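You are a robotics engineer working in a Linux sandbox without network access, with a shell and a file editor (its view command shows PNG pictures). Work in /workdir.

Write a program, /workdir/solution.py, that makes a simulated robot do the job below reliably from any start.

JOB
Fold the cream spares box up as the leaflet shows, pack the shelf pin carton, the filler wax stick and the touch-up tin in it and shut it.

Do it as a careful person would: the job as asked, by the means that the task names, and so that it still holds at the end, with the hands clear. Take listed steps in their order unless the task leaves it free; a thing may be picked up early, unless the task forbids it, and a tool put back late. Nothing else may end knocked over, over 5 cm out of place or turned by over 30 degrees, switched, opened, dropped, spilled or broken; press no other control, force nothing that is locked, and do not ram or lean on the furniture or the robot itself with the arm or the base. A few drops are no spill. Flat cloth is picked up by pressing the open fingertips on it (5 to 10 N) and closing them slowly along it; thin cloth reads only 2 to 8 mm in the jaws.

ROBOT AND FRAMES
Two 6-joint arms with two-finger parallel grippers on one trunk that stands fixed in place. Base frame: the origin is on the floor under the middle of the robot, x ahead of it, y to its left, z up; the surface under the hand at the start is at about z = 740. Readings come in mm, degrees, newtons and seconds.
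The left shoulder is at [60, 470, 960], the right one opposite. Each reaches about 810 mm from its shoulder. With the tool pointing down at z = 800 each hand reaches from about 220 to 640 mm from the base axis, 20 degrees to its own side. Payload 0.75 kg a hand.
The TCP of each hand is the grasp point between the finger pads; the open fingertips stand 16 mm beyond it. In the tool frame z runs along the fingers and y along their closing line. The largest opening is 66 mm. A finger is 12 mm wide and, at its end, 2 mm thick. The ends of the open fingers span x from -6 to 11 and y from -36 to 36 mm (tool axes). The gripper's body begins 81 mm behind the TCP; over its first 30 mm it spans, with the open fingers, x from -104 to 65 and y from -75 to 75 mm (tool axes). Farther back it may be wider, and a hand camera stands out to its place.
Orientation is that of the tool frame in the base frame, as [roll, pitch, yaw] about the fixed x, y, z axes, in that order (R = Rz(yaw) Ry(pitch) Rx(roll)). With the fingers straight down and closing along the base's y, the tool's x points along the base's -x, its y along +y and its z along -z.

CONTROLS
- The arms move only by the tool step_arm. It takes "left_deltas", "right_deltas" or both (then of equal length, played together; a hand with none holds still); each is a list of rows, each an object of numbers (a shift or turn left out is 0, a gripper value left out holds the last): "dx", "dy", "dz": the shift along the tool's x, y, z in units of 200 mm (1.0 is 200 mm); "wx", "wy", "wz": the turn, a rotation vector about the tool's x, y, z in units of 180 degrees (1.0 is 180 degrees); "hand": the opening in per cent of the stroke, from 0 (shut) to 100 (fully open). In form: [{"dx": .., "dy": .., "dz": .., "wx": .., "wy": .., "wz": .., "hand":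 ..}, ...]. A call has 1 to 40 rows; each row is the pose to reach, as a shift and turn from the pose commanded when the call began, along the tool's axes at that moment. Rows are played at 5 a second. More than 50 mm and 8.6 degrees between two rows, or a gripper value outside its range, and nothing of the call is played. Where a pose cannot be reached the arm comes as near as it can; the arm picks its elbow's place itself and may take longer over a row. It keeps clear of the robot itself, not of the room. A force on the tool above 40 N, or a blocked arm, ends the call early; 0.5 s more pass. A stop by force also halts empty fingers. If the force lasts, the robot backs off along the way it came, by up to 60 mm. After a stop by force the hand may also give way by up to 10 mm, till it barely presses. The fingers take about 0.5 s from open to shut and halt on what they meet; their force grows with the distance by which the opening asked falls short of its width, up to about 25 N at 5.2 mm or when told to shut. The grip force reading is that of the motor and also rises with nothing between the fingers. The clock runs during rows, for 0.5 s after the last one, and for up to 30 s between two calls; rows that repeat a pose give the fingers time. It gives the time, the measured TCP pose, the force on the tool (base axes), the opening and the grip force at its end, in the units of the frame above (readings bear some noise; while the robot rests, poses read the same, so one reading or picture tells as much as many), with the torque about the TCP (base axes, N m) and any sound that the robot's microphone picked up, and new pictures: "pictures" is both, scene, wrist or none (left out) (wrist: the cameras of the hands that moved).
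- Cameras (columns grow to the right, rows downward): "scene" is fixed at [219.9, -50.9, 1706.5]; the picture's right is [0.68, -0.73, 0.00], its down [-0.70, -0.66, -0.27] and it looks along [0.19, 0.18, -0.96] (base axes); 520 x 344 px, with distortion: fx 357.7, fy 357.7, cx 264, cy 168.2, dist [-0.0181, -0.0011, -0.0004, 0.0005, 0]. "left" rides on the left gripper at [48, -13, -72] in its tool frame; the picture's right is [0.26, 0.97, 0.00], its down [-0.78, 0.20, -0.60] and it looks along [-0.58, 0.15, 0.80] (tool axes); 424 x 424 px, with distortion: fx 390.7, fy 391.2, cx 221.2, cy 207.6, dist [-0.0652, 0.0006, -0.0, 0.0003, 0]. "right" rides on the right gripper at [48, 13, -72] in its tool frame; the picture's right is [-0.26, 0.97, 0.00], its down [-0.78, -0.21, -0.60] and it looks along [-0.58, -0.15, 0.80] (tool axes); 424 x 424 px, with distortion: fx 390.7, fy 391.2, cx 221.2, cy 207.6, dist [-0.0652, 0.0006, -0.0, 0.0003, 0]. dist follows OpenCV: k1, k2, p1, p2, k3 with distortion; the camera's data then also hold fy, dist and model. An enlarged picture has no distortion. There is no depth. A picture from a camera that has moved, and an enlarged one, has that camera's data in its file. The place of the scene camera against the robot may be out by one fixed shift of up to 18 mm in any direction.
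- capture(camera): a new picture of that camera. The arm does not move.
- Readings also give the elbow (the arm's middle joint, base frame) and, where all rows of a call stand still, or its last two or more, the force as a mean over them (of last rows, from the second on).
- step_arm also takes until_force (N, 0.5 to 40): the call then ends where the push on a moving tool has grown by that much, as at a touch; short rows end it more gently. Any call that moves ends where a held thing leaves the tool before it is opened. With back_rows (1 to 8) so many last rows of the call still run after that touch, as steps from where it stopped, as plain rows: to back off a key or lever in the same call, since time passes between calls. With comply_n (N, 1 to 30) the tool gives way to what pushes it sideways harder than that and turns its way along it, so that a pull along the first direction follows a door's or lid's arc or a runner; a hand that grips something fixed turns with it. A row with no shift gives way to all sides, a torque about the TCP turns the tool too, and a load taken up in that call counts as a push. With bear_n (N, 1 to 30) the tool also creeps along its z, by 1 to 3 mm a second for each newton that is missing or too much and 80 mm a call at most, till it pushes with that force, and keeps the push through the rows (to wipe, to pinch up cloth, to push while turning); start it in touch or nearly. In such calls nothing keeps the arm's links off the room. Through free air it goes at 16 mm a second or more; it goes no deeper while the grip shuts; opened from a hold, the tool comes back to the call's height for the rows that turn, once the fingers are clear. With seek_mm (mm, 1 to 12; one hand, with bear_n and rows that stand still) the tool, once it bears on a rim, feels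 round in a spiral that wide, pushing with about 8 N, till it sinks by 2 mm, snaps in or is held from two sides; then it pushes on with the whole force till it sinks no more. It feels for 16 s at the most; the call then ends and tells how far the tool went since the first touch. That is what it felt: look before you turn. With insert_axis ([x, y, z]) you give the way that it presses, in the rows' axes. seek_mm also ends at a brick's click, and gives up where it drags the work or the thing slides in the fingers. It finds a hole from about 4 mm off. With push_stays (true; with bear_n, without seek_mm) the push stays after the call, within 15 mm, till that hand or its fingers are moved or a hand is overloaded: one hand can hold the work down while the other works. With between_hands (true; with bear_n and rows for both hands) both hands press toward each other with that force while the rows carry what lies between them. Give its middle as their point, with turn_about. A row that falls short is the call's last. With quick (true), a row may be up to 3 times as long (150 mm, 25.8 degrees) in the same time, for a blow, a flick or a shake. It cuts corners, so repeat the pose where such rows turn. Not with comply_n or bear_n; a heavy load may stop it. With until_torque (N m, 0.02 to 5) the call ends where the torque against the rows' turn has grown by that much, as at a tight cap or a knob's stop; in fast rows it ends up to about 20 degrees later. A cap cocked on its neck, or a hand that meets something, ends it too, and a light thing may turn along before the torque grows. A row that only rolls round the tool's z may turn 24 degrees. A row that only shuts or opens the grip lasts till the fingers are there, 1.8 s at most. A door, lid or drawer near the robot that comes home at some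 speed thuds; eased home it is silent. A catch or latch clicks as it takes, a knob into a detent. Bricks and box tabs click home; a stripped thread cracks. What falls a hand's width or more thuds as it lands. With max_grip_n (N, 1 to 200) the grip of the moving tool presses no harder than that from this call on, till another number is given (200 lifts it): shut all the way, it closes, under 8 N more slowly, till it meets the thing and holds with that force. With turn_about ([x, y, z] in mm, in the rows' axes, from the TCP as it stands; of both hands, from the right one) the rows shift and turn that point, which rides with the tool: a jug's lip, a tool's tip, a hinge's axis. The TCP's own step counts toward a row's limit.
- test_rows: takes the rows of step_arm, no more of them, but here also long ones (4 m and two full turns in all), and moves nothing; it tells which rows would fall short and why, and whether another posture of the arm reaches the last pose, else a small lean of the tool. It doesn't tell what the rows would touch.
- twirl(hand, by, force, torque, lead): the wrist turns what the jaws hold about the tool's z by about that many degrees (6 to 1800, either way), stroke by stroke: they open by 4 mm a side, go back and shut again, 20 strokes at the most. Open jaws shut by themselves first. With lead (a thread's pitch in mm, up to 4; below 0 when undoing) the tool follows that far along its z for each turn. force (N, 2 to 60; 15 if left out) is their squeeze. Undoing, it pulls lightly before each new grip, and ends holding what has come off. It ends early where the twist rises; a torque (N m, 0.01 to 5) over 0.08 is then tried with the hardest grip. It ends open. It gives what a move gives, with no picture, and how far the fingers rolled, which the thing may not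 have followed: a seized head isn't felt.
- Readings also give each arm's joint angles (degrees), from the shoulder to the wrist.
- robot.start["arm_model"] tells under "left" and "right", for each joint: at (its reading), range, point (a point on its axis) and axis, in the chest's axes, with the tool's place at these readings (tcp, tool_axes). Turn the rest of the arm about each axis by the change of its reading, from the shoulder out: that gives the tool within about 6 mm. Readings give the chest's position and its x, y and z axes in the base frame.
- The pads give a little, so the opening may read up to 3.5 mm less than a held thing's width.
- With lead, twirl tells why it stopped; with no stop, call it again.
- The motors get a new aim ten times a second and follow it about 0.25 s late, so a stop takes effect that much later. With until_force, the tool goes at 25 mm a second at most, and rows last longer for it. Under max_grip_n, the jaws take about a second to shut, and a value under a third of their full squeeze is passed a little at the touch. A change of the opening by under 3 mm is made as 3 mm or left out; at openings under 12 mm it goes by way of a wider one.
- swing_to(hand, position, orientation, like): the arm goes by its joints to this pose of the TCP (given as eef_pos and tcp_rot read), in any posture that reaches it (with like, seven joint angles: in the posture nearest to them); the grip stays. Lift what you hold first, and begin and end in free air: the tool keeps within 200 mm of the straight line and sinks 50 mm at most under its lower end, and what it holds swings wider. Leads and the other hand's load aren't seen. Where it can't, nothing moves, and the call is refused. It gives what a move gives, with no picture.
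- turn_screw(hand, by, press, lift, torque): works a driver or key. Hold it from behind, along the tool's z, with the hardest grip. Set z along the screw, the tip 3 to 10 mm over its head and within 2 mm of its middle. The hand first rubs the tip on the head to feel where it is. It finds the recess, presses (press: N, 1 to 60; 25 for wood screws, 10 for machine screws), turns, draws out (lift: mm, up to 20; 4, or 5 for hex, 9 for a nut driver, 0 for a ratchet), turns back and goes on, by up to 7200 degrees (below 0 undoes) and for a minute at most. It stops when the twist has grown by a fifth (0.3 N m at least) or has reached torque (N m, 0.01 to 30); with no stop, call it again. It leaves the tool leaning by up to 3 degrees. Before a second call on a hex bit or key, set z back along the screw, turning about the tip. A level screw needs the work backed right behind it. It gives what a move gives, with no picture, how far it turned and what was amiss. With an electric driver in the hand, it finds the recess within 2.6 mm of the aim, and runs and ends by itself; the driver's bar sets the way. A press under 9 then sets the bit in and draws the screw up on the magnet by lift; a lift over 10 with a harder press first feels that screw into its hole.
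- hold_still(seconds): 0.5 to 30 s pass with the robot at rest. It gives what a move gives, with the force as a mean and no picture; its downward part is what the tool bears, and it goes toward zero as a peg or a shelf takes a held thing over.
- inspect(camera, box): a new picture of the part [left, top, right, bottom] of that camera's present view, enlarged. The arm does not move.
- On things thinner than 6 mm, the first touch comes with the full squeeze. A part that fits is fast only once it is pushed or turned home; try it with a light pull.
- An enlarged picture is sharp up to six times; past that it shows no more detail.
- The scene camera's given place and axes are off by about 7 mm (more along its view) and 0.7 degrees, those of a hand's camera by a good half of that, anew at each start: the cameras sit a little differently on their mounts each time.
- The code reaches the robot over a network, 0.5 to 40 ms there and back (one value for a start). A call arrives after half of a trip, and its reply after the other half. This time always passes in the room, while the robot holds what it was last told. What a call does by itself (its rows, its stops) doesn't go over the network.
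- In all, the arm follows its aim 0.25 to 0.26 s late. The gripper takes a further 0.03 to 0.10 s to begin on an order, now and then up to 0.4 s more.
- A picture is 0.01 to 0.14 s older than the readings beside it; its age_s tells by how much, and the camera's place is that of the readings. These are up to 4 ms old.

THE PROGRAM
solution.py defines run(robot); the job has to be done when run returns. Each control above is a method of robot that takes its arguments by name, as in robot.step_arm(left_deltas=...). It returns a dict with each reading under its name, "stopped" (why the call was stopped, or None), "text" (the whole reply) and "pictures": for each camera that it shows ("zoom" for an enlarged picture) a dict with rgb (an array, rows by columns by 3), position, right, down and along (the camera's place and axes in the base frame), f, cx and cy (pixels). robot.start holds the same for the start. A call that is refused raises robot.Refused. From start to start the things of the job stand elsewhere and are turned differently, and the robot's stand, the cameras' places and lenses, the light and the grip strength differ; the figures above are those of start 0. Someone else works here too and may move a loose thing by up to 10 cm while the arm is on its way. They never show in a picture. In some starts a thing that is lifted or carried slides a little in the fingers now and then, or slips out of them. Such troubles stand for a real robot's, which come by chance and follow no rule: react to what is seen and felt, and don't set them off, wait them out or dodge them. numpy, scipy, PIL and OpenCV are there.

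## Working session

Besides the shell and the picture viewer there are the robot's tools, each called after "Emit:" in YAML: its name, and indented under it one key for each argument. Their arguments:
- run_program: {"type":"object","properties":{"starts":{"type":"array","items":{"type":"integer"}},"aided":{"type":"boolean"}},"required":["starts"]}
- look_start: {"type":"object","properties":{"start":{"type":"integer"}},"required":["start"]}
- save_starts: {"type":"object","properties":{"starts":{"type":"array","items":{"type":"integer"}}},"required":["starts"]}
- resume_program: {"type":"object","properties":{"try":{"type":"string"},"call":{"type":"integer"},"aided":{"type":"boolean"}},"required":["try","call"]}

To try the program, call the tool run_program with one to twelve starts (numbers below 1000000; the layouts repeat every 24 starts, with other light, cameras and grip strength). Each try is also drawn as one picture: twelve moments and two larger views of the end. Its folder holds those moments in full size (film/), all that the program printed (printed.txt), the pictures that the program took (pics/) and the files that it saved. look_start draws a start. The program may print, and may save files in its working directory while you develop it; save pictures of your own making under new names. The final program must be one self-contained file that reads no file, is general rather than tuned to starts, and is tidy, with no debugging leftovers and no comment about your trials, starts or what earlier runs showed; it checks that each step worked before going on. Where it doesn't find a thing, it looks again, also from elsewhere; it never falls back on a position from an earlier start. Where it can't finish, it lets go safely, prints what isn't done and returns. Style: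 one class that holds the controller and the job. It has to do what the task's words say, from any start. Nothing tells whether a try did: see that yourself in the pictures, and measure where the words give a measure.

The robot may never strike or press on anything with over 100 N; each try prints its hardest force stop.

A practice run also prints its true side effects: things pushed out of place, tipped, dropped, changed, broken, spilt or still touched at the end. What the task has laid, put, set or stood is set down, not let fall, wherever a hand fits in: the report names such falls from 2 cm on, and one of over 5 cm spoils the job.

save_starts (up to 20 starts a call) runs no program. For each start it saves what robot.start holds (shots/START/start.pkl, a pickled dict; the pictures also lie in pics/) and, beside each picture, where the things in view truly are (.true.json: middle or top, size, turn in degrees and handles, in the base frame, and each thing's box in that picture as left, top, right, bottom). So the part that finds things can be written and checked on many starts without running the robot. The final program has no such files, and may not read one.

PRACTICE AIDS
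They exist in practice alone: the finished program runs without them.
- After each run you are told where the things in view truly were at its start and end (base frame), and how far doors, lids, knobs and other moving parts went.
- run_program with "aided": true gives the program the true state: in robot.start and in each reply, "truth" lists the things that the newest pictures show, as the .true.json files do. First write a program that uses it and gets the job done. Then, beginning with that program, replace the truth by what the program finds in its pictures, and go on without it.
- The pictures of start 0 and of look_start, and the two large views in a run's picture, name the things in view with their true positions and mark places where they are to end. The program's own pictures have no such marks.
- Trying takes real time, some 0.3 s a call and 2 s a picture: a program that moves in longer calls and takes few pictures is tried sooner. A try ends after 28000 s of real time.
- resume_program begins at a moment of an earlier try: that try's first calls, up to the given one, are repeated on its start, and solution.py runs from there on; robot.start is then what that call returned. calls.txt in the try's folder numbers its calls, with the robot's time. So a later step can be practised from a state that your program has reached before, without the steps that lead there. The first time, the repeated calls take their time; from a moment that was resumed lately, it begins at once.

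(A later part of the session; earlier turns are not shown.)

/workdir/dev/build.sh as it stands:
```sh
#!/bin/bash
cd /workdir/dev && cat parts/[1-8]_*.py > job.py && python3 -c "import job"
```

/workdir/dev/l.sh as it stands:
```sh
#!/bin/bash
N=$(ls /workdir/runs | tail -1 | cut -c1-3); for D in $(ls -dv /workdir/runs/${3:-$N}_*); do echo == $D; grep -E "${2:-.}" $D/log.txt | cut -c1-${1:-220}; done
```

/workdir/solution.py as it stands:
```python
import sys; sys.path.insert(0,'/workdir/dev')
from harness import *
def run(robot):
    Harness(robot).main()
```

```bash
cd /workdir/dev && cat > final.sh <<'EOF'
#!/bin/bash
cd /workdir/dev && ./build.sh && python3 - <<'PY'
import re
s=open('job.py').read()
s=re.sub(r'\n\n    def log\(self, \*a\):  # DEV\n.*# DEV\n.*# DEV\n','\n',s)
s=''.join(l for l in s.splitlines(True) if '# DEV' not in l)
open('../solution.py','w').write(s)
PY
cd /workdir && python3 -c "import solution" && wc -l solution.py
EOF
chmod +x final.sh && ./final.sh; python3 -m pyflakes ../solution.py 2>&1 | head; python3 - <<'EOF'
import re
s=open('/workdir/solution.py').read()
names=re.findall(r'def (\w+)',s)+re.findall(r'^([A-Z_]+) =',s,re.M)
for n in set(names):
    if len(re.findall(r'\b'+n+r'\b',s))<2: print('unused',n)
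print(max(len(l) for l in s.splitlines()))
EOF
./l.sh 140 'DONE.* x [2-9]' | head -70; ./l.sh 170 '\] ! (FAIL|STOP|REF|CRASH)' | head -40
```

```text
1552 solution.py
python3.13: No module named pyflakes
unused __init__
128
== /workdir/runs/059_start1
[228 271s] DONE 5 lay the blank square x 3 box [298.    0.5] -91.2
== /workdir/runs/059_start11
[179 190s] DONE 3 move aside the filler wax stick x 2 box [320.9 -59.7] -120.46
[259 295s] DONE 5 lay the blank square x 3 box [298.   -1.5] -90.4
== /workdir/runs/059_start15
[243 279s] DONE 5 lay the blank square x 2 box [298.5  -3.5] -89.8
== /workdir/runs/059_start16
[153 174s] DONE 5 lay the blank square x 2 box [298.  -1.] -90.6
== /workdir/runs/059_start17
[171 198s] DONE 5 lay the blank square x 2 box [300.5   0. ] -89.8
== /workdir/runs/059_start18
[235 274s] DONE 5 lay the blank square x 2 box [295.    0.5] -90.2
== /workdir/runs/059_start19
[291 320s] DONE 5 lay the blank square x 3 box [297.   -4.5] -90.2
[575 790s] DONE 11 fold the left front ear x 2 LFE=103 FW=79 box [445.4  -1.5] -102.8
== /workdir/runs/059_start21
[206 239s] DONE 5 lay the blank square x 2 box [297.  -5.] -89.4
== /workdir/runs/059_start22
[180 199s] DONE 5 lay the blank square x 2 box [299.  -2.] -91.0
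== /workdir/runs/059_start23
[202 239s] DONE 5 lay the blank square x 3 box [297.5   0.5] -90.2
== /workdir/runs/059_start29
[154 175s] DONE 5 lay the blank square x 2 box [297.   -1.5] -90.4
[330 485s] DONE 8 fold the back wall x 2 RBE=90 BW=45 box [299.8  -7. ] -91.8
== /workdir/runs/059_start33
[235 265s] DONE 5 lay the blank square x 2 box [296.   3.] -91.2
== /workdir/runs/059_start1
== /workdir/runs/059_start11
[136 149s] ! STOPPED transfer/carry/travel stopped in row 17 (left hand): the held thing left the tool; the commanded pose is now the measured one
[138 151s] ! FAIL Failed('the thing slipped out of the fingers') ['set_aside:1138', 'transfer:1086', 'carry:1104', 'travel:787', 'move:770', 'play:43', 'play:742']
== /workdir/runs/059_start15
== /workdir/runs/059_start16
== /workdir/runs/059_start17
== /workdir/runs/059_start18
== /workdir/runs/059_start19
== /workdir/runs/059_start21
== /workdir/runs/059_start22
== /workdir/runs/059_start23
== /workdir/runs/059_start29
== /workdir/runs/059_start33
```

```bash
cd /workdir && cp solution.py dev/final_060.py && sed -n 640,652p solution.py
```

```text
        self.scene_fix = np.eye(4)
        self.far = np.inf
        self.box = square(FLAT_X)
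        self.angles = dict.fromkeys(list(PANELS)[1:], 0.0)
        self.things = {}
        self.load = {hand: 0.0 for hand in SIDE}
        self.clicks = 0
        self.pressed = set()

    # ---- readings
    def call(self, control, **arguments):
        reply = getattr(self.robot, control)(**arguments)
        if "left_eef_pos" in reply:
```

Emit:
run_program:
  starts: [240,242,243,244,246,247,248,250,252,253,254,260]

```text
start 240: the program ran to its end; ended at 1334 s after 872 calls; force stops 0; side effects: none; picture: runs/060_start240/film.png
truly, at the start (base frame, mm): cream spares box middle [347.0, 104.0, 741.0], turned -108.0 degrees; shelf pin carton middle [426.0, 428.0, 749.0], turned -161.0 degrees; cream spares box inside top [351.0, 103.0, 743.0], turned -108.0 degrees; filler wax stick middle [529.0, 356.0, 748.0], turned -90.0 degrees; touch-up tin middle [528.0, -197.0, 750.0], turned 102.0 degrees; cream spares box right back ear middle [392.0, -29.0, 741.0], turned to 0.0 degrees (shut 90.0, open 0.0); cream spares box right outer wall middle [309.0, -14.0, 741.0], turned to -0.0 degrees (shut 90.0, open 0.0); cream spares box right wall top middle [299.0, -46.0, 741.0], turned to 0.0 degrees (shut 90.0, open 0.0); cream spares box right inner wall middle [289.0, -78.0, 741.0], turned to 0.0 degrees (shut 90.0, open 0.0); cream spares box left inner wall middle [405.0, 286.0, 741.0], turned to 0.0 degrees (shut 90.0, open 0.0); cream spares box right lid wing middle [475.0, -46.0, 741.0], turned to 0.0 degrees (shut 90.0, open 0.0); cream spares box right front ear middle [233.0, 21.0, 741.0], turned to -0.0 degrees (shut 90.0, open 0.0); cream spares box left wall top middle [395.0, 255.0, 741.0], turned to 0.0 degrees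 (shut 90.0, open 0.0); cream spares box back wall middle [428.0, 79.0, 741.0], turned to -0.0 degrees (shut 90.0, open 0.0); cream spares box left outer wall middle [384.0, 222.0, 741.0], turned to -0.0 degrees (shut 90.0, open 0.0); cream spares box left back ear middle [460.0, 187.0, 741.0], turned to 0.0 degrees (shut 90.0, open 0.0)
truly, at the end (base frame, mm): cream spares box left wall top middle [353.0, 92.0, 803.0], turned to 86.3 degrees (shut 90.0, open 0.0); cream spares box right wall top middle [344.0, -88.0, 802.0], turned to 94.9 degrees (shut 90.0, open 0.0); cream spares box left outer wall middle [353.0, 95.0, 772.0], turned to 89.6 degrees (shut 90.0, open 0.0); cream spares box left inner wall middle [353.0, 88.0, 773.0], turned to 93.0 degrees (shut 90.0, open 0.0); cream spares box left lid wing middle [354.0, 83.0, 778.0], turned to 91.7 degrees (shut 90.0, open 0.0); cream spares box left front ear middle [323.0, 93.0, 771.0], turned to 89.5 degrees (shut 90.0, open 0.0); cream spares box right outer wall middle [344.0, -92.0, 772.0], turned to 89.6 degrees (shut 90.0, open 0.0); cream spares box right inner wall middle [344.0, -85.0, 772.0], turned to 85.4 degrees (shut 90.0, open 0.0); cream spares box right lid wing middle [345.0, -80.0, 778.0], turned to 91.9 degrees (shut 90.0, open 0.0); cream spares box lid middle [349.0, 2.0, 800.0], turned to 91.5 degrees (shut 90.0, open 0.0); cream spares box back wall middle [402.0, -1.0, 772.0], turned to 91.1 degrees (shut 90.0, open 0.0); cream spares box front wall middle [294.0, 5.0, 772.0], turned to 89.3 degrees (shut 90.0, open 0.0); cream spares box tuck flap middle [297.0, 4.0, 771.0], turned to 88.1 degrees (shut 90.0, open 0.0)
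truly, parts that move: cream spares box right back ear turns from 90 (shut) to 0 (open) degrees: 0 at the start, -0.1 to 172 on the way, 89.6 at the end; cream spares box right outer wall turns from 90 (shut) to 0 (open) degrees: -0 at the start, -0 to 90.6 on the way, 89.6 at the end; cream spares box right wall top turns from 90 (shut) to 0 (open) degrees: 0 at the start, 0 to 98.8 on the way, 94.9 at the end; cream spares box right inner wall turns from 90 (shut) to 0 (open) degrees: 0 at the start, -0.1 to 107.7 on the way, 85.4 at the end; cream spares box left inner wall turns from 90 (shut) to 0 (open) degrees: 0 at the start, 0 to 109.7 on the way, 93 at the end; cream spares box right lid wing turns from 90 (shut) to 0 (open) degrees: 0 at the start, 0 to 154.8 on the way, 91.9 at the end; cream spares box right front ear turns from 90 (shut) to 0 (open) degrees: -0 at the start, -27.7 to 165.4 on the way, 89.5 at the end; cream spares box left wall top turns from 90 (shut) to 0 (open) degrees: 0 at the start, 0 to 91.3 on the way, 86.3 at the end
The box is folded, packed and shut.

start 242: the program ran to its end; ended at 1324 s after 911 calls; force stops 0; side effects: none; picture: runs/060_start242/film.png
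truly, at the start (base frame, mm): cream spares box middle [359.0, -124.0, 741.0], turned -93.0 degrees; shelf pin carton middle [513.0, 173.0, 749.0], turned -159.0 degrees; cream spares box inside top [363.0, -124.0, 743.0], turned -93.0 degrees; filler wax stick middle [388.0, 208.0, 748.0], turned 42.0 degrees; touch-up tin middle [410.0, -448.0, 750.0], turned -55.0 degrees; cream spares box left inner wall middle [369.0, 67.0, 741.0], turned to 0.0 degrees (shut 90.0, open 0.0); cream spares box left wall top middle [367.0, 33.0, 741.0], turned to 0.0 degrees (shut 90.0, open 0.0); cream spares box left outer wall middle [365.0, 0.0, 741.0], turned to -0.0 degrees (shut 90.0, open 0.0); cream spares box left front ear middle [282.0, -6.0, 741.0], turned to -0.0 degrees (shut 90.0, open 0.0); cream spares box right inner wall middle [349.0, -315.0, 741.0], turned to 0.0 degrees (shut 90.0, open 0.0); cream spares box right back ear middle [436.0, -242.0, 741.0], turned to 0.0 degrees (shut 90.0, open 0.0); cream spares box left back ear middle [448.0, -15.0, 741.0], turned to 0.0 degrees (shut 90.0, open 0.0); cream spares box right wall top middle [351.0, -282.0, 741.0], turned to 0.0 degrees (shut 90.0, open 0.0); cream spares box right lid wing middle [521.0, -237.0, 741.0], turned to 0.0 degrees (shut 90.0, open 0.0); cream spares box right outer wall middle [352.0, -248.0, 741.0], turned to -0.0 degrees (shut 90.0, open 0.0); cream spares box front wall middle [275.0, -120.0, 741.0], turned to 0.0 degrees (shut 90.0, open 0.0)
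truly, at the end (base frame, mm): cream spares box middle [339.0, 2.0, 742.0], turned -94.0 degrees; cream spares box left wall top middle [346.0, 92.0, 803.0], turned to 86.0 degrees (shut 90.0, open 0.0); cream spares box right wall top middle [333.0, -88.0, 802.0], turned to 94.9 degrees (shut 90.0, open 0.0); cream spares box left outer wall middle [346.0, 95.0, 772.0], turned to 89.6 degrees (shut 90.0, open 0.0); cream spares box left inner wall middle [346.0, 88.0, 773.0], turned to 93.3 degrees (shut 90.0, open 0.0); cream spares box left lid wing middle [347.0, 83.0, 778.0], turned to 90.9 degrees (shut 90.0, open 0.0); cream spares box left front ear middle [316.0, 94.0, 771.0], turned to 89.5 degrees (shut 90.0, open 0.0); cream spares box right outer wall middle [333.0, -91.0, 772.0], turned to 89.6 degrees (shut 90.0, open 0.0); cream spares box right inner wall middle [333.0, -85.0, 772.0], turned to 85.4 degrees (shut 90.0, open 0.0); cream spares box right lid wing middle [335.0, -78.0, 778.0], turned to 93.3 degrees (shut 90.0, open 0.0); cream spares box lid middle [340.0, 2.0, 800.0], turned to 91.5 degrees (shut 90.0, open 0.0); cream spares box back wall middle [393.0, -2.0, 772.0], turned to 91.1 degrees (shut 90.0, open 0.0); cream spares box front wall middle [285.0, 6.0, 772.0], turned to 89.3 degrees (shut 90.0, open 0.0); cream spares box tuck flap middle [288.0, 6.0, 771.0], turned to 88.1 degrees (shut 90.0, open 0.0)
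truly, parts that move: cream spares box left inner wall turns from 90 (shut) to 0 (open) degrees: 0 at the start, 0 to 110 on the way, 93.3 at the end; cream spares box left wall top turns from 90 (shut) to 0 (open) degrees: 0 at the start, 0 to 91.8 on the way, 86 at the end; cream spares box left outer wall turns from 90 (shut) to 0 (open) degrees: -0 at the start, -0 to 91.3 on the way, 89.6 at the end; cream spares box left front ear turns from 90 (shut) to 0 (open) degrees: -0 at the start, -23.3 to 166.8 on the way, 89.5 at the end; cream spares box right inner wall turns from 90 (shut) to 0 (open) degrees: 0 at the start, 0 to 107.4 on the way, 85.4 at the end; cream spares box right back ear turns from 90 (shut) to 0 (open) degrees: 0 at the start, 0 to 172 on the way, 89.6 at the end; cream spares box left back ear turns from 90 (shut) to 0 (open) degrees: 0 at the start, 0 to 172 on the way, 89.5 at the end; cream spares box right wall top turns from 90 (shut) to 0 (open) degrees: 0 at the start, 0 to 98.2 on the way, 94.9 at the end
The box is folded, packed and shut.

start 243: the program ran to its end; ended at 1343 s after 922 calls; force stops 0; side effects: none; picture: runs/060_start243/film.png
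truly, at the start (base frame, mm): cream spares box middle [297.0, -77.0, 741.0], turned -63.0 degrees; shelf pin carton middle [399.0, 189.0, 749.0], turned 141.0 degrees; cream spares box inside top [300.0, -75.0, 743.0], turned -63.0 degrees; filler wax stick middle [425.0, 324.0, 748.0], turned 144.0 degrees; touch-up tin middle [286.0, -371.0, 750.0], turned -156.0 degrees; cream spares box right outer wall middle [353.0, -187.0, 741.0], turned to -0.0 degrees (shut 90.0, open 0.0); cream spares box right wall top middle [368.0, -217.0, 741.0], turned to 0.0 degrees (shut 90.0, open 0.0); cream spares box right inner wall middle [383.0, -247.0, 741.0], turned to 0.0 degrees (shut 90.0, open 0.0); cream spares box right back ear middle [422.0, -140.0, 741.0], turned to 0.0 degrees (shut 90.0, open 0.0); cream spares box right front ear middle [274.0, -216.0, 741.0], turned to -0.0 degrees (shut 90.0, open 0.0); cream spares box back wall middle [372.0, -38.0, 741.0], turned to -0.0 degrees (shut 90.0, open 0.0); cream spares box right lid wing middle [494.0, -94.0, 741.0], turned to 0.0 degrees (shut 90.0, open 0.0); cream spares box front wall middle [222.0, -115.0, 741.0], turned to 0.0 degrees (shut 90.0, open 0.0); cream spares box left back ear middle [319.0, 62.0, 741.0], turned to 0.0 degrees (shut 90.0, open 0.0); cream spares box left lid wing middle [399.0, 92.0, 741.0], turned to 0.0 degrees (shut 90.0, open 0.0); cream spares box lid middle [446.0, -1.0, 741.0], turned to -0.0 degrees (shut 90.0, open 0.0)
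truly, at the end (base frame, mm): cream spares box left wall top middle [356.0, 92.0, 803.0], turned to 87.3 degrees (shut 90.0, open 0.0); cream spares box right wall top middle [349.0, -89.0, 802.0], turned to 94.9 degrees (shut 90.0, open 0.0); cream spares box left outer wall middle [357.0, 95.0, 772.0], turned to 89.6 degrees (shut 90.0, open 0.0); cream spares box left inner wall middle [356.0, 88.0, 773.0], turned to 92.0 degrees (shut 90.0, open 0.0); cream spares box left lid wing middle [357.0, 82.0, 778.0], turned to 93.1 degrees (shut 90.0, open 0.0); cream spares box right outer wall middle [349.0, -92.0, 772.0], turned to 89.6 degrees (shut 90.0, open 0.0); cream spares box right inner wall middle [349.0, -85.0, 772.0], turned to 85.4 degrees (shut 90.0, open 0.0); cream spares box right lid wing middle [351.0, -80.0, 778.0], turned to 92.3 degrees (shut 90.0, open 0.0); cream spares box lid middle [353.0, 1.0, 800.0], turned to 91.5 degrees (shut 90.0, open 0.0); cream spares box back wall middle [406.0, -1.0, 772.0], turned to 91.1 degrees (shut 90.0, open 0.0); cream spares box front wall middle [298.0, 4.0, 772.0], turned to 89.4 degrees (shut 90.0, open 0.0); cream spares box tuck flap middle [301.0, 4.0, 771.0], turned to 88.1 degrees (shut 90.0, open 0.0)
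truly, parts that move: cream spares box right outer wall turns from 90 (shut) to 0 (open) degrees: -0 at the start, -0 to 90.6 on the way, 89.6 at the end; cream spares box right wall top turns from 90 (shut) to 0 (open) degrees: 0 at the start, 0 to 98.6 on the way, 94.9 at the end; cream spares box right inner wall turns from 90 (shut) to 0 (open) degrees: 0 at the start, 0 to 108 on the way, 85.4 at the end; cream spares box right back ear turns from 90 (shut) to 0 (open) degrees: 0 at the start, 0 to 172 on the way, 89.8 at the end; cream spares box right front ear turns from 90 (shut) to 0 (open) degrees: -0 at the start, -25.3 to 162.7 on the way, 89.5 at the end; cream spares box back wall turns from 90 (shut) to 0 (open) degrees: -0 at the start, -0 to 91.2 on the way, 91.1 at the end; cream spares box right lid wing turns from 90 (shut) to 0 (open) degrees: 0 at the start, 0 to 155.5 on the way, 92.3 at the end; cream spares box front wall turns from 90 (shut) to 0 (open) degrees: 0 at the start, 0 to 145.5 on the way, 89.4 at the end
Trouble while trying to pack the filler wax stick: the thing slipped out of the fingers
The box is folded, packed and shut.

start 244: the program ran to its end; ended at 1358 s after 917 calls; force stops 0; side effects: none; picture: runs/060_start244/film.png
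truly, at the start (base frame, mm): cream spares box middle [348.0, -80.0, 741.0], turned -79.0 degrees; shelf pin carton middle [372.0, 204.0, 749.0], turned 113.0 degrees; cream spares box inside top [352.0, -80.0, 743.0], turned -79.0 degrees; filler wax stick middle [564.0, 163.0, 748.0], turned -163.0 degrees; touch-up tin middle [463.0, -314.0, 750.0], turned 54.0 degrees; cream spares box left inner wall middle [312.0, 107.0, 741.0], turned to 0.0 degrees (shut 90.0, open 0.0); cream spares box left wall top middle [318.0, 75.0, 741.0], turned to 0.0 degrees (shut 90.0, open 0.0); cream spares box left outer wall middle [325.0, 41.0, 741.0], turned to -0.0 degrees (shut 90.0, open 0.0); cream spares box right outer wall middle [371.0, -202.0, 741.0], turned to -0.0 degrees (shut 90.0, open 0.0); cream spares box right wall top middle [377.0, -236.0, 741.0], turned to 0.0 degrees (shut 90.0, open 0.0); cream spares box left back ear middle [408.0, 47.0, 741.0], turned to 0.0 degrees (shut 90.0, open 0.0); cream spares box right inner wall middle [384.0, -268.0, 741.0], turned to 0.0 degrees (shut 90.0, open 0.0); cream spares box right front ear middle [287.0, -208.0, 741.0], turned to -0.0 degrees (shut 90.0, open 0.0); cream spares box right back ear middle [451.0, -177.0, 741.0], turned to 0.0 degrees (shut 90.0, open 0.0); cream spares box left front ear middle [245.0, 16.0, 741.0], turned to -0.0 degrees (shut 90.0, open 0.0); cream spares box front wall middle [265.0, -96.0, 741.0], turned to 0.0 degrees (shut 90.0, open 0.0)
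truly, at the end (base frame, mm): cream spares box middle [344.0, 7.0, 741.0], turned -94.0 degrees; cream spares box left wall top middle [350.0, 96.0, 803.0], turned to 87.5 degrees (shut 90.0, open 0.0); cream spares box right wall top middle [337.0, -83.0, 803.0], turned to 87.5 degrees (shut 90.0, open 0.0); cream spares box left outer wall middle [351.0, 100.0, 772.0], turned to 89.6 degrees (shut 90.0, open 0.0); cream spares box left inner wall middle [350.0, 93.0, 773.0], turned to 91.8 degrees (shut 90.0, open 0.0); cream spares box left lid wing middle [351.0, 88.0, 778.0], turned to 91.8 degrees (shut 90.0, open 0.0); cream spares box right outer wall middle [336.0, -87.0, 772.0], turned to 89.6 degrees (shut 90.0, open 0.0); cream spares box right inner wall middle [337.0, -80.0, 773.0], turned to 91.8 degrees (shut 90.0, open 0.0); cream spares box right lid wing middle [339.0, -74.0, 778.0], turned to 92.7 degrees (shut 90.0, open 0.0); cream spares box lid middle [344.0, 7.0, 800.0], turned to 91.5 degrees (shut 90.0, open 0.0); cream spares box front wall middle [289.0, 11.0, 772.0], turned to 89.3 degrees (shut 90.0, open 0.0); cream spares box tuck flap middle [292.0, 10.0, 771.0], turned to 88.1 degrees (shut 90.0, open 0.0); cream spares box back wall middle [397.0, 2.0, 772.0], turned to 91.1 degrees (shut 90.0, open 0.0)
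truly, parts that move: cream spares box left inner wall turns from 90 (shut) to 0 (open) degrees: 0 at the start, 0 to 106.8 on the way, 91.8 at the end; cream spares box left wall top turns from 90 (shut) to 0 (open) degrees: 0 at the start, 0 to 96.8 on the way, 87.5 at the end; cream spares box left outer wall turns from 90 (shut) to 0 (open) degrees: -0 at the start, -0 to 90.9 on the way, 89.6 at the end; cream spares box right outer wall turns from 90 (shut) to 0 (open) degrees: -0 at the start, -0 to 90.4 on the way, 89.6 at the end; cream spares box right wall top turns from 90 (shut) to 0 (open) degrees: 0 at the start, 0 to 98.5 on the way, 87.5 at the end; cream spares box left back ear turns from 90 (shut) to 0 (open) degrees: 0 at the start, 0 to 172 on the way, 89.5 at the end; cream spares box right inner wall turns from 90 (shut) to 0 (open) degrees: 0 at the start, 0 to 107.6 on the way, 91.8 at the end; cream spares box right front ear turns from 90 (shut) to 0 (open) degrees: -0 at the start, -27.3 to 164.8 on the way, 90 at the end
The box is folded, packed and shut.

start 246: the program ran to its end; ended at 1328 s after 891 calls; force stops 0; side effects: none; picture: runs/060_start246/film.png
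truly, at the start (base frame, mm): cream spares box middle [297.0, -8.0, 741.0], turned -99.0 degrees; shelf pin carton middle [319.0, 308.0, 749.0], turned 29.0 degrees; cream spares box inside top [301.0, -8.0, 743.0], turned -99.0 degrees; filler wax stick middle [430.0, 270.0, 748.0], turned -95.0 degrees; touch-up tin middle [326.0, -322.0, 750.0], turned 165.0 degrees; cream spares box right back ear middle [362.0, -133.0, 741.0], turned to 0.0 degrees (shut 90.0, open 0.0); cream spares box right outer wall middle [278.0, -130.0, 741.0], turned to -0.0 degrees (shut 90.0, open 0.0); cream spares box right wall top middle [273.0, -164.0, 741.0], turned to 0.0 degrees (shut 90.0, open 0.0); cream spares box right inner wall middle [268.0, -197.0, 741.0], turned to 0.0 degrees (shut 90.0, open 0.0); cream spares box back wall middle [381.0, -20.0, 741.0], turned to -0.0 degrees (shut 90.0, open 0.0); cream spares box right lid wing middle [447.0, -136.0, 741.0], turned to 0.0 degrees (shut 90.0, open 0.0); cream spares box right front ear middle [198.0, -108.0, 741.0], turned to -0.0 degrees (shut 90.0, open 0.0); cream spares box lid middle [463.0, -33.0, 741.0], turned to -0.0 degrees (shut 90.0, open 0.0); cream spares box front wall middle [214.0, 5.0, 741.0], turned to 0.0 degrees (shut 90.0, open 0.0); cream spares box left wall top middle [320.0, 148.0, 741.0], turned to 0.0 degrees (shut 90.0, open 0.0); cream spares box left inner wall middle [325.0, 181.0, 741.0], turned to 0.0 degrees (shut 90.0, open 0.0)
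truly, at the end (base frame, mm): cream spares box middle [343.0, 7.0, 741.0], turned -94.0 degrees; cream spares box left wall top middle [349.0, 97.0, 803.0], turned to 87.6 degrees (shut 90.0, open 0.0); cream spares box right wall top middle [337.0, -83.0, 802.0], turned to 93.7 degrees (shut 90.0, open 0.0); cream spares box left outer wall middle [349.0, 100.0, 772.0], turned to 89.5 degrees (shut 90.0, open 0.0); cream spares box left inner wall middle [348.0, 93.0, 773.0], turned to 91.7 degrees (shut 90.0, open 0.0); cream spares box left lid wing middle [349.0, 88.0, 778.0], turned to 91.0 degrees (shut 90.0, open 0.0); cream spares box right outer wall middle [337.0, -87.0, 772.0], turned to 89.6 degrees (shut 90.0, open 0.0); cream spares box right inner wall middle [337.0, -79.0, 772.0], turned to 85.7 degrees (shut 90.0, open 0.0); cream spares box right lid wing middle [339.0, -74.0, 778.0], turned to 92.3 degrees (shut 90.0, open 0.0); cream spares box right front ear middle [307.0, -81.0, 771.0], turned to 90.0 degrees (shut 90.0, open 0.0); cream spares box lid middle [343.0, 7.0, 800.0], turned to 91.5 degrees (shut 90.0, open 0.0); cream spares box back wall middle [396.0, 3.0, 772.0], turned to 91.1 degrees (shut 90.0, open 0.0); cream spares box front wall middle [289.0, 10.0, 772.0], turned to 89.3 degrees (shut 90.0, open 0.0); cream spares box tuck flap middle [292.0, 10.0, 771.0], turned to 88.1 degrees (shut 90.0, open 0.0); leaflet middle [700.0, -102.0, 873.0], turned -93.0 degrees
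truly, parts that move: cream spares box right back ear turns from 90 (shut) to 0 (open) degrees: 0 at the start, -0.1 to 172 on the way, 90 at the end; cream spares box right outer wall turns from 90 (shut) to 0 (open) degrees: -0 at the start, -0.1 to 90.4 on the way, 89.6 at the end; cream spares box right wall top turns from 90 (shut) to 0 (open) degrees: 0 at the start, -0.1 to 98.4 on the way, 93.7 at the end; cream spares box right inner wall turns from 90 (shut) to 0 (open) degrees: 0 at the start, 0 to 107.6 on the way, 85.7 at the end; cream spares box back wall turns from 90 (shut) to 0 (open) degrees: -0 at the start, -0 to 91.1 on the way, 91.1 at the end; cream spares box right lid wing turns from 90 (shut) to 0 (open) degrees: 0 at the start, 0 to 155.7 on the way, 92.3 at the end; cream spares box right front ear turns from 90 (shut) to 0 (open) degrees: -0 at the start, -26.7 to 163.7 on the way, 90 at the end; cream spares box lid turns from 90 (shut) to 0 (open) degrees: -0 at the start, -1.3 to 91.5 on the way, 91.5 at the end
The box is folded, packed and shut.

start 247: the program ran to its end; ended at 1319 s after 897 calls; force stops 0; side effects: none; picture: runs/060_start247/film.png
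truly, at the start (base frame, mm): cream spares box middle [305.0, 94.0, 741.0], turned -114.0 degrees; shelf pin carton middle [244.0, 304.0, 749.0], turned 172.0 degrees; cream spares box inside top [308.0, 92.0, 743.0], turned -114.0 degrees; filler wax stick middle [561.0, 355.0, 748.0], turned 170.0 degrees; touch-up tin middle [458.0, -213.0, 750.0], turned 154.0 degrees; cream spares box right back ear middle [335.0, -44.0, 741.0], turned to 0.0 degrees (shut 90.0, open 0.0); cream spares box back wall middle [382.0, 59.0, 741.0], turned to -0.0 degrees (shut 90.0, open 0.0); cream spares box right lid wing middle [416.0, -70.0, 741.0], turned to 0.0 degrees (shut 90.0, open 0.0); cream spares box right outer wall middle [254.0, -20.0, 741.0], turned to -0.0 degrees (shut 90.0, open 0.0); cream spares box lid middle [458.0, 26.0, 741.0], turned to -0.0 degrees (shut 90.0, open 0.0); cream spares box right wall top middle [241.0, -51.0, 741.0], turned to 0.0 degrees (shut 90.0, open 0.0); cream spares box right inner wall middle [227.0, -81.0, 741.0], turned to 0.0 degrees (shut 90.0, open 0.0); cream spares box right front ear middle [183.0, 23.0, 741.0], turned to -0.0 degrees (shut 90.0, open 0.0); cream spares box tuck flap middle [530.0, -6.0, 741.0], turned to -0.0 degrees (shut 90.0, open 0.0); cream spares box front wall middle [228.0, 128.0, 741.0], turned to 0.0 degrees (shut 90.0, open 0.0); cream spares box left back ear middle [427.0, 164.0, 741.0], turned to 0.0 degrees (shut 90.0, open 0.0)
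truly, at the end (base frame, mm): cream spares box middle [350.0, 6.0, 741.0], turned -92.0 degrees; cream spares box left wall top middle [354.0, 96.0, 803.0], turned to 87.5 degrees (shut 90.0, open 0.0); cream spares box right wall top middle [346.0, -85.0, 803.0], turned to 87.6 degrees (shut 90.0, open 0.0); cream spares box left outer wall middle [354.0, 99.0, 772.0], turned to 89.5 degrees (shut 90.0, open 0.0); cream spares box left inner wall middle [354.0, 92.0, 773.0], turned to 91.8 degrees (shut 90.0, open 0.0); cream spares box left lid wing middle [355.0, 87.0, 778.0], turned to 92.0 degrees (shut 90.0, open 0.0); cream spares box right outer wall middle [346.0, -88.0, 772.0], turned to 89.6 degrees (shut 90.0, open 0.0); cream spares box right inner wall middle [346.0, -81.0, 773.0], turned to 91.7 degrees (shut 90.0, open 0.0); cream spares box right lid wing middle [348.0, -75.0, 778.0], turned to 93.4 degrees (shut 90.0, open 0.0); cream spares box lid middle [351.0, 5.0, 800.0], turned to 91.5 degrees (shut 90.0, open 0.0); cream spares box back wall middle [403.0, 3.0, 772.0], turned to 91.1 degrees (shut 90.0, open 0.0); cream spares box front wall middle [296.0, 8.0, 772.0], turned to 89.4 degrees (shut 90.0, open 0.0); cream spares box tuck flap middle [299.0, 8.0, 771.0], turned to 88.1 degrees (shut 90.0, open 0.0)
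truly, parts that move: cream spares box right back ear turns from 90 (shut) to 0 (open) degrees: 0 at the start, 0 to 172 on the way, 90.1 at the end; cream spares box back wall turns from 90 (shut) to 0 (open) degrees: -0 at the start, -0 to 91.1 on the way, 91.1 at the end; cream spares box right lid wing turns from 90 (shut) to 0 (open) degrees: 0 at the start, 0 to 157.3 on the way, 93.4 at the end; cream spares box right outer wall turns from 90 (shut) to 0 (open) degrees: -0 at the start, -0 to 90.4 on the way, 89.6 at the end; cream spares box lid turns from 90 (shut) to 0 (open) degrees: -0 at the start, -1.1 to 91.5 on the way, 91.5 at the end; cream spares box right wall top turns from 90 (shut) to 0 (open) degrees: 0 at the start, 0 to 98 on the way, 87.6 at the end; cream spares box right inner wall turns from 90 (shut) to 0 (open) degrees: 0 at the start, 0 to 108 on the way, 91.7 at the end; cream spares box right front ear turns from 90 (shut) to 0 (open) degrees: -0 at the start, -26.8 to 166.5 on the way, 90 at the end
The box is folded, packed and shut.

start 248: the program ran to its end; ended at 1386 s after 927 calls; force stops 0; side effects: none; picture: runs/060_start248/film.png
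truly, at the start (base frame, mm): cream spares box middle [316.0, 17.0, 741.0], turned -114.0 degrees; shelf pin carton middle [359.0, 287.0, 749.0], turned -52.0 degrees; cream spares box inside top [320.0, 15.0, 743.0], turned -114.0 degrees; filler wax stick middle [231.0, 305.0, 748.0], turned -169.0 degrees; touch-up tin middle [399.0, -236.0, 750.0], turned -118.0 degrees; cream spares box right outer wall middle [265.0, -96.0, 741.0], turned to -0.0 degrees (shut 90.0, open 0.0); cream spares box right wall top middle [251.0, -127.0, 741.0], turned to 0.0 degrees (shut 90.0, open 0.0); cream spares box right front ear middle [194.0, -52.0, 741.0], turned to -0.0 degrees (shut 90.0, open 0.0); cream spares box right back ear middle [345.0, -121.0, 741.0], turned to 0.0 degrees (shut 90.0, open 0.0); cream spares box front wall middle [240.0, 52.0, 741.0], turned to 0.0 degrees (shut 90.0, open 0.0); cream spares box back wall middle [394.0, -18.0, 741.0], turned to -0.0 degrees (shut 90.0, open 0.0); cream spares box right inner wall middle [238.0, -157.0, 741.0], turned to 0.0 degrees (shut 90.0, open 0.0); cream spares box left inner wall middle [395.0, 191.0, 741.0], turned to 0.0 degrees (shut 90.0, open 0.0); cream spares box right lid wing middle [426.0, -147.0, 741.0], turned to 0.0 degrees (shut 90.0, open 0.0); cream spares box lid middle [469.0, -52.0, 741.0], turned to -0.0 degrees (shut 90.0, open 0.0); cream spares box left wall top middle [381.0, 161.0, 741.0], turned to 0.0 degrees (shut 90.0, open 0.0)
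truly, at the end (base frame, mm): cream spares box middle [348.0, 3.0, 741.0], turned -92.0 degrees; cream spares box left wall top middle [351.0, 93.0, 803.0], turned to 86.8 degrees (shut 90.0, open 0.0); cream spares box right wall top middle [346.0, -88.0, 803.0], turned to 87.5 degrees (shut 90.0, open 0.0); cream spares box left outer wall middle [351.0, 96.0, 772.0], turned to 89.6 degrees (shut 90.0, open 0.0); cream spares box right outer wall middle [345.0, -91.0, 772.0], turned to 89.6 degrees (shut 90.0, open 0.0); cream spares box left inner wall middle [351.0, 89.0, 773.0], turned to 92.5 degrees (shut 90.0, open 0.0); cream spares box left lid wing middle [352.0, 84.0, 778.0], turned to 91.4 degrees (shut 90.0, open 0.0); cream spares box left front ear middle [320.0, 93.0, 771.0], turned to 89.5 degrees (shut 90.0, open 0.0); cream spares box right lid wing middle [347.0, -80.0, 778.0], turned to 89.0 degrees (shut 90.0, open 0.0); cream spares box right inner wall middle [346.0, -84.0, 773.0], turned to 91.9 degrees (shut 90.0, open 0.0); cream spares box right front ear middle [315.0, -86.0, 771.0], turned to 90.0 degrees (shut 90.0, open 0.0); cream spares box lid middle [349.0, 3.0, 800.0], turned to 91.5 degrees (shut 90.0, open 0.0); cream spares box back wall middle [401.0, 1.0, 772.0], turned to 91.0 degrees (shut 90.0, open 0.0); cream spares box tuck flap middle [297.0, 4.0, 771.0], turned to 88.1 degrees (shut 90.0, open 0.0); cream spares box front wall middle [294.0, 4.0, 772.0], turned to 89.4 degrees (shut 90.0, open 0.0); leaflet middle [697.0, 125.0, 873.0], turned -90.0 degrees
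truly, parts that move: cream spares box right outer wall turns from 90 (shut) to 0 (open) degrees: -0 at the start, -0 to 90.4 on the way, 89.6 at the end; cream spares box right wall top turns from 90 (shut) to 0 (open) degrees: 0 at the start, 0 to 98.4 on the way, 87.5 at the end; cream spares box right front ear turns from 90 (shut) to 0 (open) degrees: -0 at the start, -24.2 to 165.4 on the way, 90 at the end; cream spares box right back ear turns from 90 (shut) to 0 (open) degrees: 0 at the start, 0 to 172 on the way, 90 at the end; cream spares box front wall turns from 90 (shut) to 0 (open) degrees: 0 at the start, 0 to 145.1 on the way, 89.4 at the end; cream spares box back wall turns from 90 (shut) to 0 (open) degrees: -0 at the start, -0 to 91.1 on the way, 91 at the end; cream spares box right inner wall turns from 90 (shut) to 0 (open) degrees: 0 at the start, 0 to 107.9 on the way, 91.9 at the end; cream spares box left inner wall turns from 90 (shut) to 0 (open) degrees: 0 at the start, 0 to 109.6 on the way, 92.5 at the end
The box is folded, packed and shut.

start 250: the program ran to its end; ended at 1164 s after 752 calls; force stops 4, the hardest at 40 N; side effects: none; picture: runs/060_start250/film.png
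truly, at the start (base frame, mm): cream spares box middle [333.0, 141.0, 741.0], turned -110.0 degrees; shelf pin carton middle [327.0, 438.0, 749.0], turned 164.0 degrees; cream spares box inside top [337.0, 139.0, 743.0], turned -110.0 degrees; filler wax stick middle [455.0, 389.0, 748.0], turned -88.0 degrees; touch-up tin middle [430.0, -120.0, 750.0], turned -75.0 degrees; cream spares box left inner wall middle [400.0, 320.0, 741.0], turned to 0.0 degrees (shut 90.0, open 0.0); cream spares box left wall top middle [388.0, 289.0, 741.0], turned to 0.0 degrees (shut 90.0, open 0.0); cream spares box right wall top middle [279.0, -8.0, 741.0], turned to 0.0 degrees (shut 90.0, open 0.0); cream spares box left front ear middle [295.0, 276.0, 741.0], turned to -0.0 degrees (shut 90.0, open 0.0); cream spares box right outer wall middle [290.0, 24.0, 741.0], turned to -0.0 degrees (shut 90.0, open 0.0); cream spares box right inner wall middle [267.0, -39.0, 741.0], turned to 0.0 degrees (shut 90.0, open 0.0); cream spares box left outer wall middle [376.0, 257.0, 741.0], turned to -0.0 degrees (shut 90.0, open 0.0); cream spares box right back ear middle [372.0, 5.0, 741.0], turned to 0.0 degrees (shut 90.0, open 0.0); cream spares box right front ear middle [216.0, 63.0, 741.0], turned to -0.0 degrees (shut 90.0, open 0.0); cream spares box left back ear middle [451.0, 218.0, 741.0], turned to 0.0 degrees (shut 90.0, open 0.0); cream spares box right lid wing middle [455.0, -16.0, 741.0], turned to 0.0 degrees (shut 90.0, open 0.0)
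truly, at the end (base frame, mm): cream spares box middle [351.0, 6.0, 741.0], turned -90.0 degrees; shelf pin carton middle [327.0, 438.0, 749.0], turned 164.0 degrees; cream spares box inside top [355.0, 6.0, 743.0], turned -90.0 degrees; filler wax stick middle [455.0, 389.0, 748.0], turned -88.0 degrees; touch-up tin middle [491.0, -292.0, 750.0], turned -83.0 degrees; cream spares box right lid wing middle [406.0, -99.0, 855.0], turned to 0.0 degrees (shut 90.0, open 0.0); cream spares box left lid wing middle [408.0, 110.0, 855.0], turned to 0.0 degrees (shut 90.0, open 0.0); cream spares box right wall top middle [350.0, -125.0, 793.0], turned to 35.9 degrees (shut 90.0, open 0.0); cream spares box right inner wall middle [350.0, -98.0, 808.0], turned to 69.4 degrees (shut 90.0, open 0.0); cream spares box left wall top middle [352.0, 96.0, 803.0], turned to 88.0 degrees (shut 90.0, open 0.0); cream spares box right outer wall middle [350.0, -107.0, 766.0], turned to 51.9 degrees (shut 90.0, open 0.0); cream spares box left outer wall middle [352.0, 99.0, 772.0], turned to 89.5 degrees (shut 90.0, open 0.0); cream spares box left back ear middle [382.0, 96.0, 771.0], turned to 89.5 degrees (shut 90.0, open 0.0); cream spares box left inner wall middle [352.0, 92.0, 773.0], turned to 91.4 degrees (shut 90.0, open 0.0); cream spares box right back ear middle [381.0, -81.0, 771.0], turned to 99.3 degrees (shut 90.0, open 0.0); cream spares box left front ear middle [321.0, 96.0, 771.0], turned to 89.5 degrees (shut 90.0, open 0.0)
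truly, parts that move: cream spares box left inner wall turns from 90 (shut) to 0 (open) degrees: 0 at the start, 0 to 108.9 on the way, 91.4 at the end; cream spares box left wall top turns from 90 (shut) to 0 (open) degrees: 0 at the start, 0 to 97.9 on the way, 88 at the end; cream spares box right wall top turns from 90 (shut) to 0 (open) degrees: 0 at the start, -0.1 to 64 on the way, 35.9 at the end; cream spares box left front ear turns from 90 (shut) to 0 (open) degrees: -0 at the start, -27.7 to 165.2 on the way, 89.5 at the end; cream spares box right outer wall turns from 90 (shut) to 0 (open) degrees: -0 at the start, -0 to 90.5 on the way, 51.9 at the end; cream spares box right inner wall turns from 90 (shut) to 0 (open) degrees: 0 at the start, 0 to 124.1 on the way, 69.4 at the end; cream spares box left outer wall turns from 90 (shut) to 0 (open) degrees: -0 at the start, -0.1 to 90.9 on the way, 89.5 at the end; cream spares box right back ear turns from 90 (shut) to 0 (open) degrees: 0 at the start, -0.1 to 172 on the way, 99.3 at the end
Trouble while trying to lock the right side: stopped in row 19 (right hand): the force on the tool passed its limit at 40 N (the readings are from after the stop); the commanded pose is now the measured one
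Trouble while trying to lock the right side: stopped in row 19 (right hand): the force on the tool passed its limit at 40 N (the readings are from after the stop); the commanded pose is now the measured one
Trouble while trying to lock the right side: stopped in row 20 (right hand): the force on the tool passed its limit at 40 N (the readings are from after the stop); the commanded pose is now the measured one
Trouble while trying to lock the right side: stopped in row 18 (right hand): the force on the tool passed its limit at 40 N (the readings are from after the stop); the commanded pose is now the measured one
Stopped: could not lock the right side. Not done: lock the right side; straighten the box; pack the shelf pin carton; pack the filler wax stick; pack the touch-up tin; straighten the box; fold the tuck flap; fold the left lid wing; fold the right lid wing; straighten the box; tuck the lid in; press the lid shut.

start 252: the program ran to its end; ended at 1363 s after 935 calls; force stops 0; side effects: none; picture: runs/060_start252/film.png
truly, at the start (base frame, mm): cream spares box middle [302.0, 36.0, 741.0], turned -113.0 degrees; shelf pin carton middle [554.0, 196.0, 749.0], turned 137.0 degrees; cream spares box inside top [306.0, 35.0, 743.0], turned -113.0 degrees; filler wax stick middle [236.0, 247.0, 748.0], turned -5.0 degrees; touch-up tin middle [301.0, -234.0, 750.0], turned 160.0 degrees; cream spares box right back ear middle [334.0, -101.0, 741.0], turned to 0.0 degrees (shut 90.0, open 0.0); cream spares box back wall middle [380.0, 3.0, 741.0], turned to -0.0 degrees (shut 90.0, open 0.0); cream spares box right lid wing middle [415.0, -126.0, 741.0], turned to 0.0 degrees (shut 90.0, open 0.0); cream spares box right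 outer wall middle [253.0, -78.0, 741.0], turned to -0.0 degrees (shut 90.0, open 0.0); cream spares box lid middle [456.0, -30.0, 741.0], turned to -0.0 degrees (shut 90.0, open 0.0); cream spares box right wall top middle [240.0, -109.0, 741.0], turned to 0.0 degrees (shut 90.0, open 0.0); cream spares box left inner wall middle [378.0, 212.0, 741.0], turned to 0.0 degrees (shut 90.0, open 0.0); cream spares box right inner wall middle [227.0, -139.0, 741.0], turned to 0.0 degrees (shut 90.0, open 0.0); cream spares box left wall top middle [365.0, 181.0, 741.0], turned to 0.0 degrees (shut 90.0, open 0.0); cream spares box right front ear middle [181.0, -35.0, 741.0], turned to -0.0 degrees (shut 90.0, open 0.0); cream spares box front wall middle [225.0, 69.0, 741.0], turned to 0.0 degrees (shut 90.0, open 0.0)
truly, at the end (base frame, mm): cream spares box middle [347.0, 8.0, 741.0], turned -93.0 degrees; cream spares box left wall top middle [352.0, 98.0, 803.0], turned to 86.1 degrees (shut 90.0, open 0.0); cream spares box right wall top middle [342.0, -82.0, 803.0], turned to 90.3 degrees (shut 90.0, open 0.0); cream spares box left outer wall middle [352.0, 102.0, 772.0], turned to 89.6 degrees (shut 90.0, open 0.0); cream spares box left inner wall middle [352.0, 95.0, 773.0], turned to 93.2 degrees (shut 90.0, open 0.0); cream spares box left front ear middle [321.0, 100.0, 771.0], turned to 89.5 degrees (shut 90.0, open 0.0); cream spares box left lid wing middle [352.0, 89.0, 778.0], turned to 91.8 degrees (shut 90.0, open 0.0); cream spares box right outer wall middle [342.0, -85.0, 772.0], turned to 89.6 degrees (shut 90.0, open 0.0); cream spares box right inner wall middle [342.0, -78.0, 772.0], turned to 89.0 degrees (shut 90.0, open 0.0); cream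 spares box right lid wing middle [344.0, -73.0, 778.0], turned to 91.0 degrees (shut 90.0, open 0.0); cream spares box right front ear middle [311.0, -80.0, 771.0], turned to 90.0 degrees (shut 90.0, open 0.0); cream spares box lid middle [347.0, 8.0, 800.0], turned to 91.5 degrees (shut 90.0, open 0.0); cream spares box back wall middle [400.0, 5.0, 772.0], turned to 91.1 degrees (shut 90.0, open 0.0); cream spares box front wall middle [293.0, 11.0, 772.0], turned to 89.4 degrees (shut 90.0, open 0.0); cream spares box tuck flap middle [296.0, 11.0, 771.0], turned to 88.1 degrees (shut 90.0, open 0.0)
truly, parts that move: cream spares box right back ear turns from 90 (shut) to 0 (open) degrees: 0 at the start, -0.1 to 172 on the way, 90 at the end; cream spares box back wall turns from 90 (shut) to 0 (open) degrees: -0 at the start, -0 to 91.1 on the way, 91.1 at the end; cream spares box right lid wing turns from 90 (shut) to 0 (open) degrees: 0 at the start, 0 to 154.9 on the way, 91 at the end; cream spares box right outer wall turns from 90 (shut) to 0 (open) degrees: -0 at the start, -0.1 to 90.4 on the way, 89.6 at the end; cream spares box lid turns from 90 (shut) to 0 (open) degrees: -0 at the start, -1 to 91.5 on the way, 91.5 at the end; cream spares box right wall top turns from 90 (shut) to 0 (open) degrees: 0 at the start, 0 to 98.3 on the way, 90.3 at the end; cream spares box left inner wall turns from 90 (shut) to 0 (open) degrees: 0 at the start, 0 to 109.5 on the way, 93.2 at the end; cream spares box right inner wall turns from 90 (shut) to 0 (open) degrees: 0 at the start, 0 to 109.4 on the way, 89 at the end
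The box is folded, packed and shut.

start 253: the program ran to its end; ended at 1303 s after 872 calls; force stops 0; side effects: none; picture: runs/060_start253/film.png
truly, at the start (base frame, mm): cream spares box middle [249.0, -5.0, 741.0], turned -103.0 degrees; shelf pin carton middle [398.0, 201.0, 749.0], turned -136.0 degrees; cream spares box inside top [253.0, -6.0, 743.0], turned -103.0 degrees; filler wax stick middle [388.0, 337.0, 748.0], turned 40.0 degrees; touch-up tin middle [356.0, -356.0, 750.0], turned -173.0 degrees; cream spares box right back ear middle [305.0, -134.0, 741.0], turned to 0.0 degrees (shut 90.0, open 0.0); cream spares box right lid wing middle [389.0, -144.0, 741.0], turned to 0.0 degrees (shut 90.0, open 0.0); cream spares box back wall middle [331.0, -24.0, 741.0], turned to -0.0 degrees (shut 90.0, open 0.0); cream spares box lid middle [412.0, -42.0, 741.0], turned to -0.0 degrees (shut 90.0, open 0.0); cream spares box right outer wall middle [221.0, -126.0, 741.0], turned to -0.0 degrees (shut 90.0, open 0.0); cream spares box left inner wall middle [291.0, 181.0, 741.0], turned to 0.0 degrees (shut 90.0, open 0.0); cream spares box right wall top middle [214.0, -159.0, 741.0], turned to 0.0 degrees (shut 90.0, open 0.0); cream spares box left wall top middle [284.0, 149.0, 741.0], turned to 0.0 degrees (shut 90.0, open 0.0); cream spares box right inner wall middle [207.0, -192.0, 741.0], turned to 0.0 degrees (shut 90.0, open 0.0); cream spares box left back ear middle [355.0, 87.0, 741.0], turned to 0.0 degrees (shut 90.0, open 0.0); cream spares box tuck flap middle [489.0, -60.0, 741.0], turned to -0.0 degrees (shut 90.0, open 0.0)
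truly, at the end (base frame, mm): cream spares box left wall top middle [362.0, 88.0, 803.0], turned to 87.7 degrees (shut 90.0, open 0.0); cream spares box right wall top middle [353.0, -93.0, 803.0], turned to 88.0 degrees (shut 90.0, open 0.0); cream spares box left outer wall middle [362.0, 91.0, 772.0], turned to 89.5 degrees (shut 90.0, open 0.0); cream spares box left inner wall middle [361.0, 84.0, 773.0], turned to 91.6 degrees (shut 90.0, open 0.0); cream spares box right outer wall middle [353.0, -96.0, 772.0], turned to 89.6 degrees (shut 90.0, open 0.0); cream spares box left lid wing middle [362.0, 78.0, 778.0], turned to 92.1 degrees (shut 90.0, open 0.0); cream spares box right inner wall middle [353.0, -89.0, 773.0], turned to 91.4 degrees (shut 90.0, open 0.0); cream spares box right lid wing middle [354.0, -84.0, 778.0], turned to 91.3 degrees (shut 90.0, open 0.0); cream spares box lid middle [358.0, -3.0, 800.0], turned to 91.5 degrees (shut 90.0, open 0.0); cream spares box back wall middle [411.0, -5.0, 772.0], turned to 91.0 degrees (shut 90.0, open 0.0); cream spares box front wall middle [303.0, 0.0, 772.0], turned to 89.3 degrees (shut 90.0, open 0.0); cream spares box tuck flap middle [306.0, 0.0, 771.0], turned to 88.1 degrees (shut 90.0, open 0.0); leaflet middle [695.0, -151.0, 873.0], turned -89.0 degrees
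truly, parts that move: cream spares box right back ear turns from 90 (shut) to 0 (open) degrees: 0 at the start, -0.1 to 172 on the way, 90.1 at the end; cream spares box right lid wing turns from 90 (shut) to 0 (open) degrees: 0 at the start, 0 to 153.8 on the way, 91.3 at the end; cream spares box back wall turns from 90 (shut) to 0 (open) degrees: -0 at the start, -0 to 91.1 on the way, 91 at the end; cream spares box lid turns from 90 (shut) to 0 (open) degrees: -0 at the start, -1.1 to 91.5 on the way, 91.5 at the end; cream spares box right outer wall turns from 90 (shut) to 0 (open) degrees: -0 at the start, -0 to 90.4 on the way, 89.6 at the end; cream spares box left inner wall turns from 90 (shut) to 0 (open) degrees: 0 at the start, 0 to 109.4 on the way, 91.6 at the end; cream spares box right wall top turns from 90 (shut) to 0 (open) degrees: 0 at the start, 0 to 98.3 on the way, 88 at the end; cream spares box left wall top turns from 90 (shut) to 0 (open) degrees: 0 at the start, 0 to 98.3 on the way, 87.7 at the end
The box is folded, packed and shut.

start 254: the program ran to its end; ended at 1179 s after 772 calls; force stops 4, the hardest at 40 N; side effects: none; picture: runs/060_start254/film.png
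truly, at the start (base frame, mm): cream spares box middle [332.0, 31.0, 741.0], turned -101.0 degrees; shelf pin carton middle [470.0, 247.0, 749.0], turned 134.0 degrees; cream spares box inside top [336.0, 30.0, 743.0], turned -101.0 degrees; filler wax stick middle [643.0, 289.0, 748.0], turned -113.0 degrees; touch-up tin middle [561.0, -172.0, 750.0], turned 103.0 degrees; cream spares box right outer wall middle [309.0, -91.0, 741.0], turned to -0.0 degrees (shut 90.0, open 0.0); cream spares box right back ear middle [392.0, -97.0, 741.0], turned to 0.0 degrees (shut 90.0, open 0.0); cream spares box right wall top middle [302.0, -124.0, 741.0], turned to 0.0 degrees (shut 90.0, open 0.0); cream spares box back wall middle [416.0, 15.0, 741.0], turned to -0.0 degrees (shut 90.0, open 0.0); cream spares box right inner wall middle [296.0, -157.0, 741.0], turned to 0.0 degrees (shut 90.0, open 0.0); cream spares box right front ear middle [229.0, -65.0, 741.0], turned to -0.0 degrees (shut 90.0, open 0.0); cream spares box right lid wing middle [477.0, -104.0, 741.0], turned to 0.0 degrees (shut 90.0, open 0.0); cream spares box front wall middle [250.0, 47.0, 741.0], turned to -0.0 degrees (shut 90.0, open 0.0); cream spares box lid middle [497.0, -1.0, 741.0], turned to -0.0 degrees (shut 90.0, open 0.0); cream spares box left back ear middle [436.0, 127.0, 741.0], turned to 0.0 degrees (shut 90.0, open 0.0); cream spares box left outer wall middle [356.0, 153.0, 741.0], turned to -0.0 degrees (shut 90.0, open 0.0)
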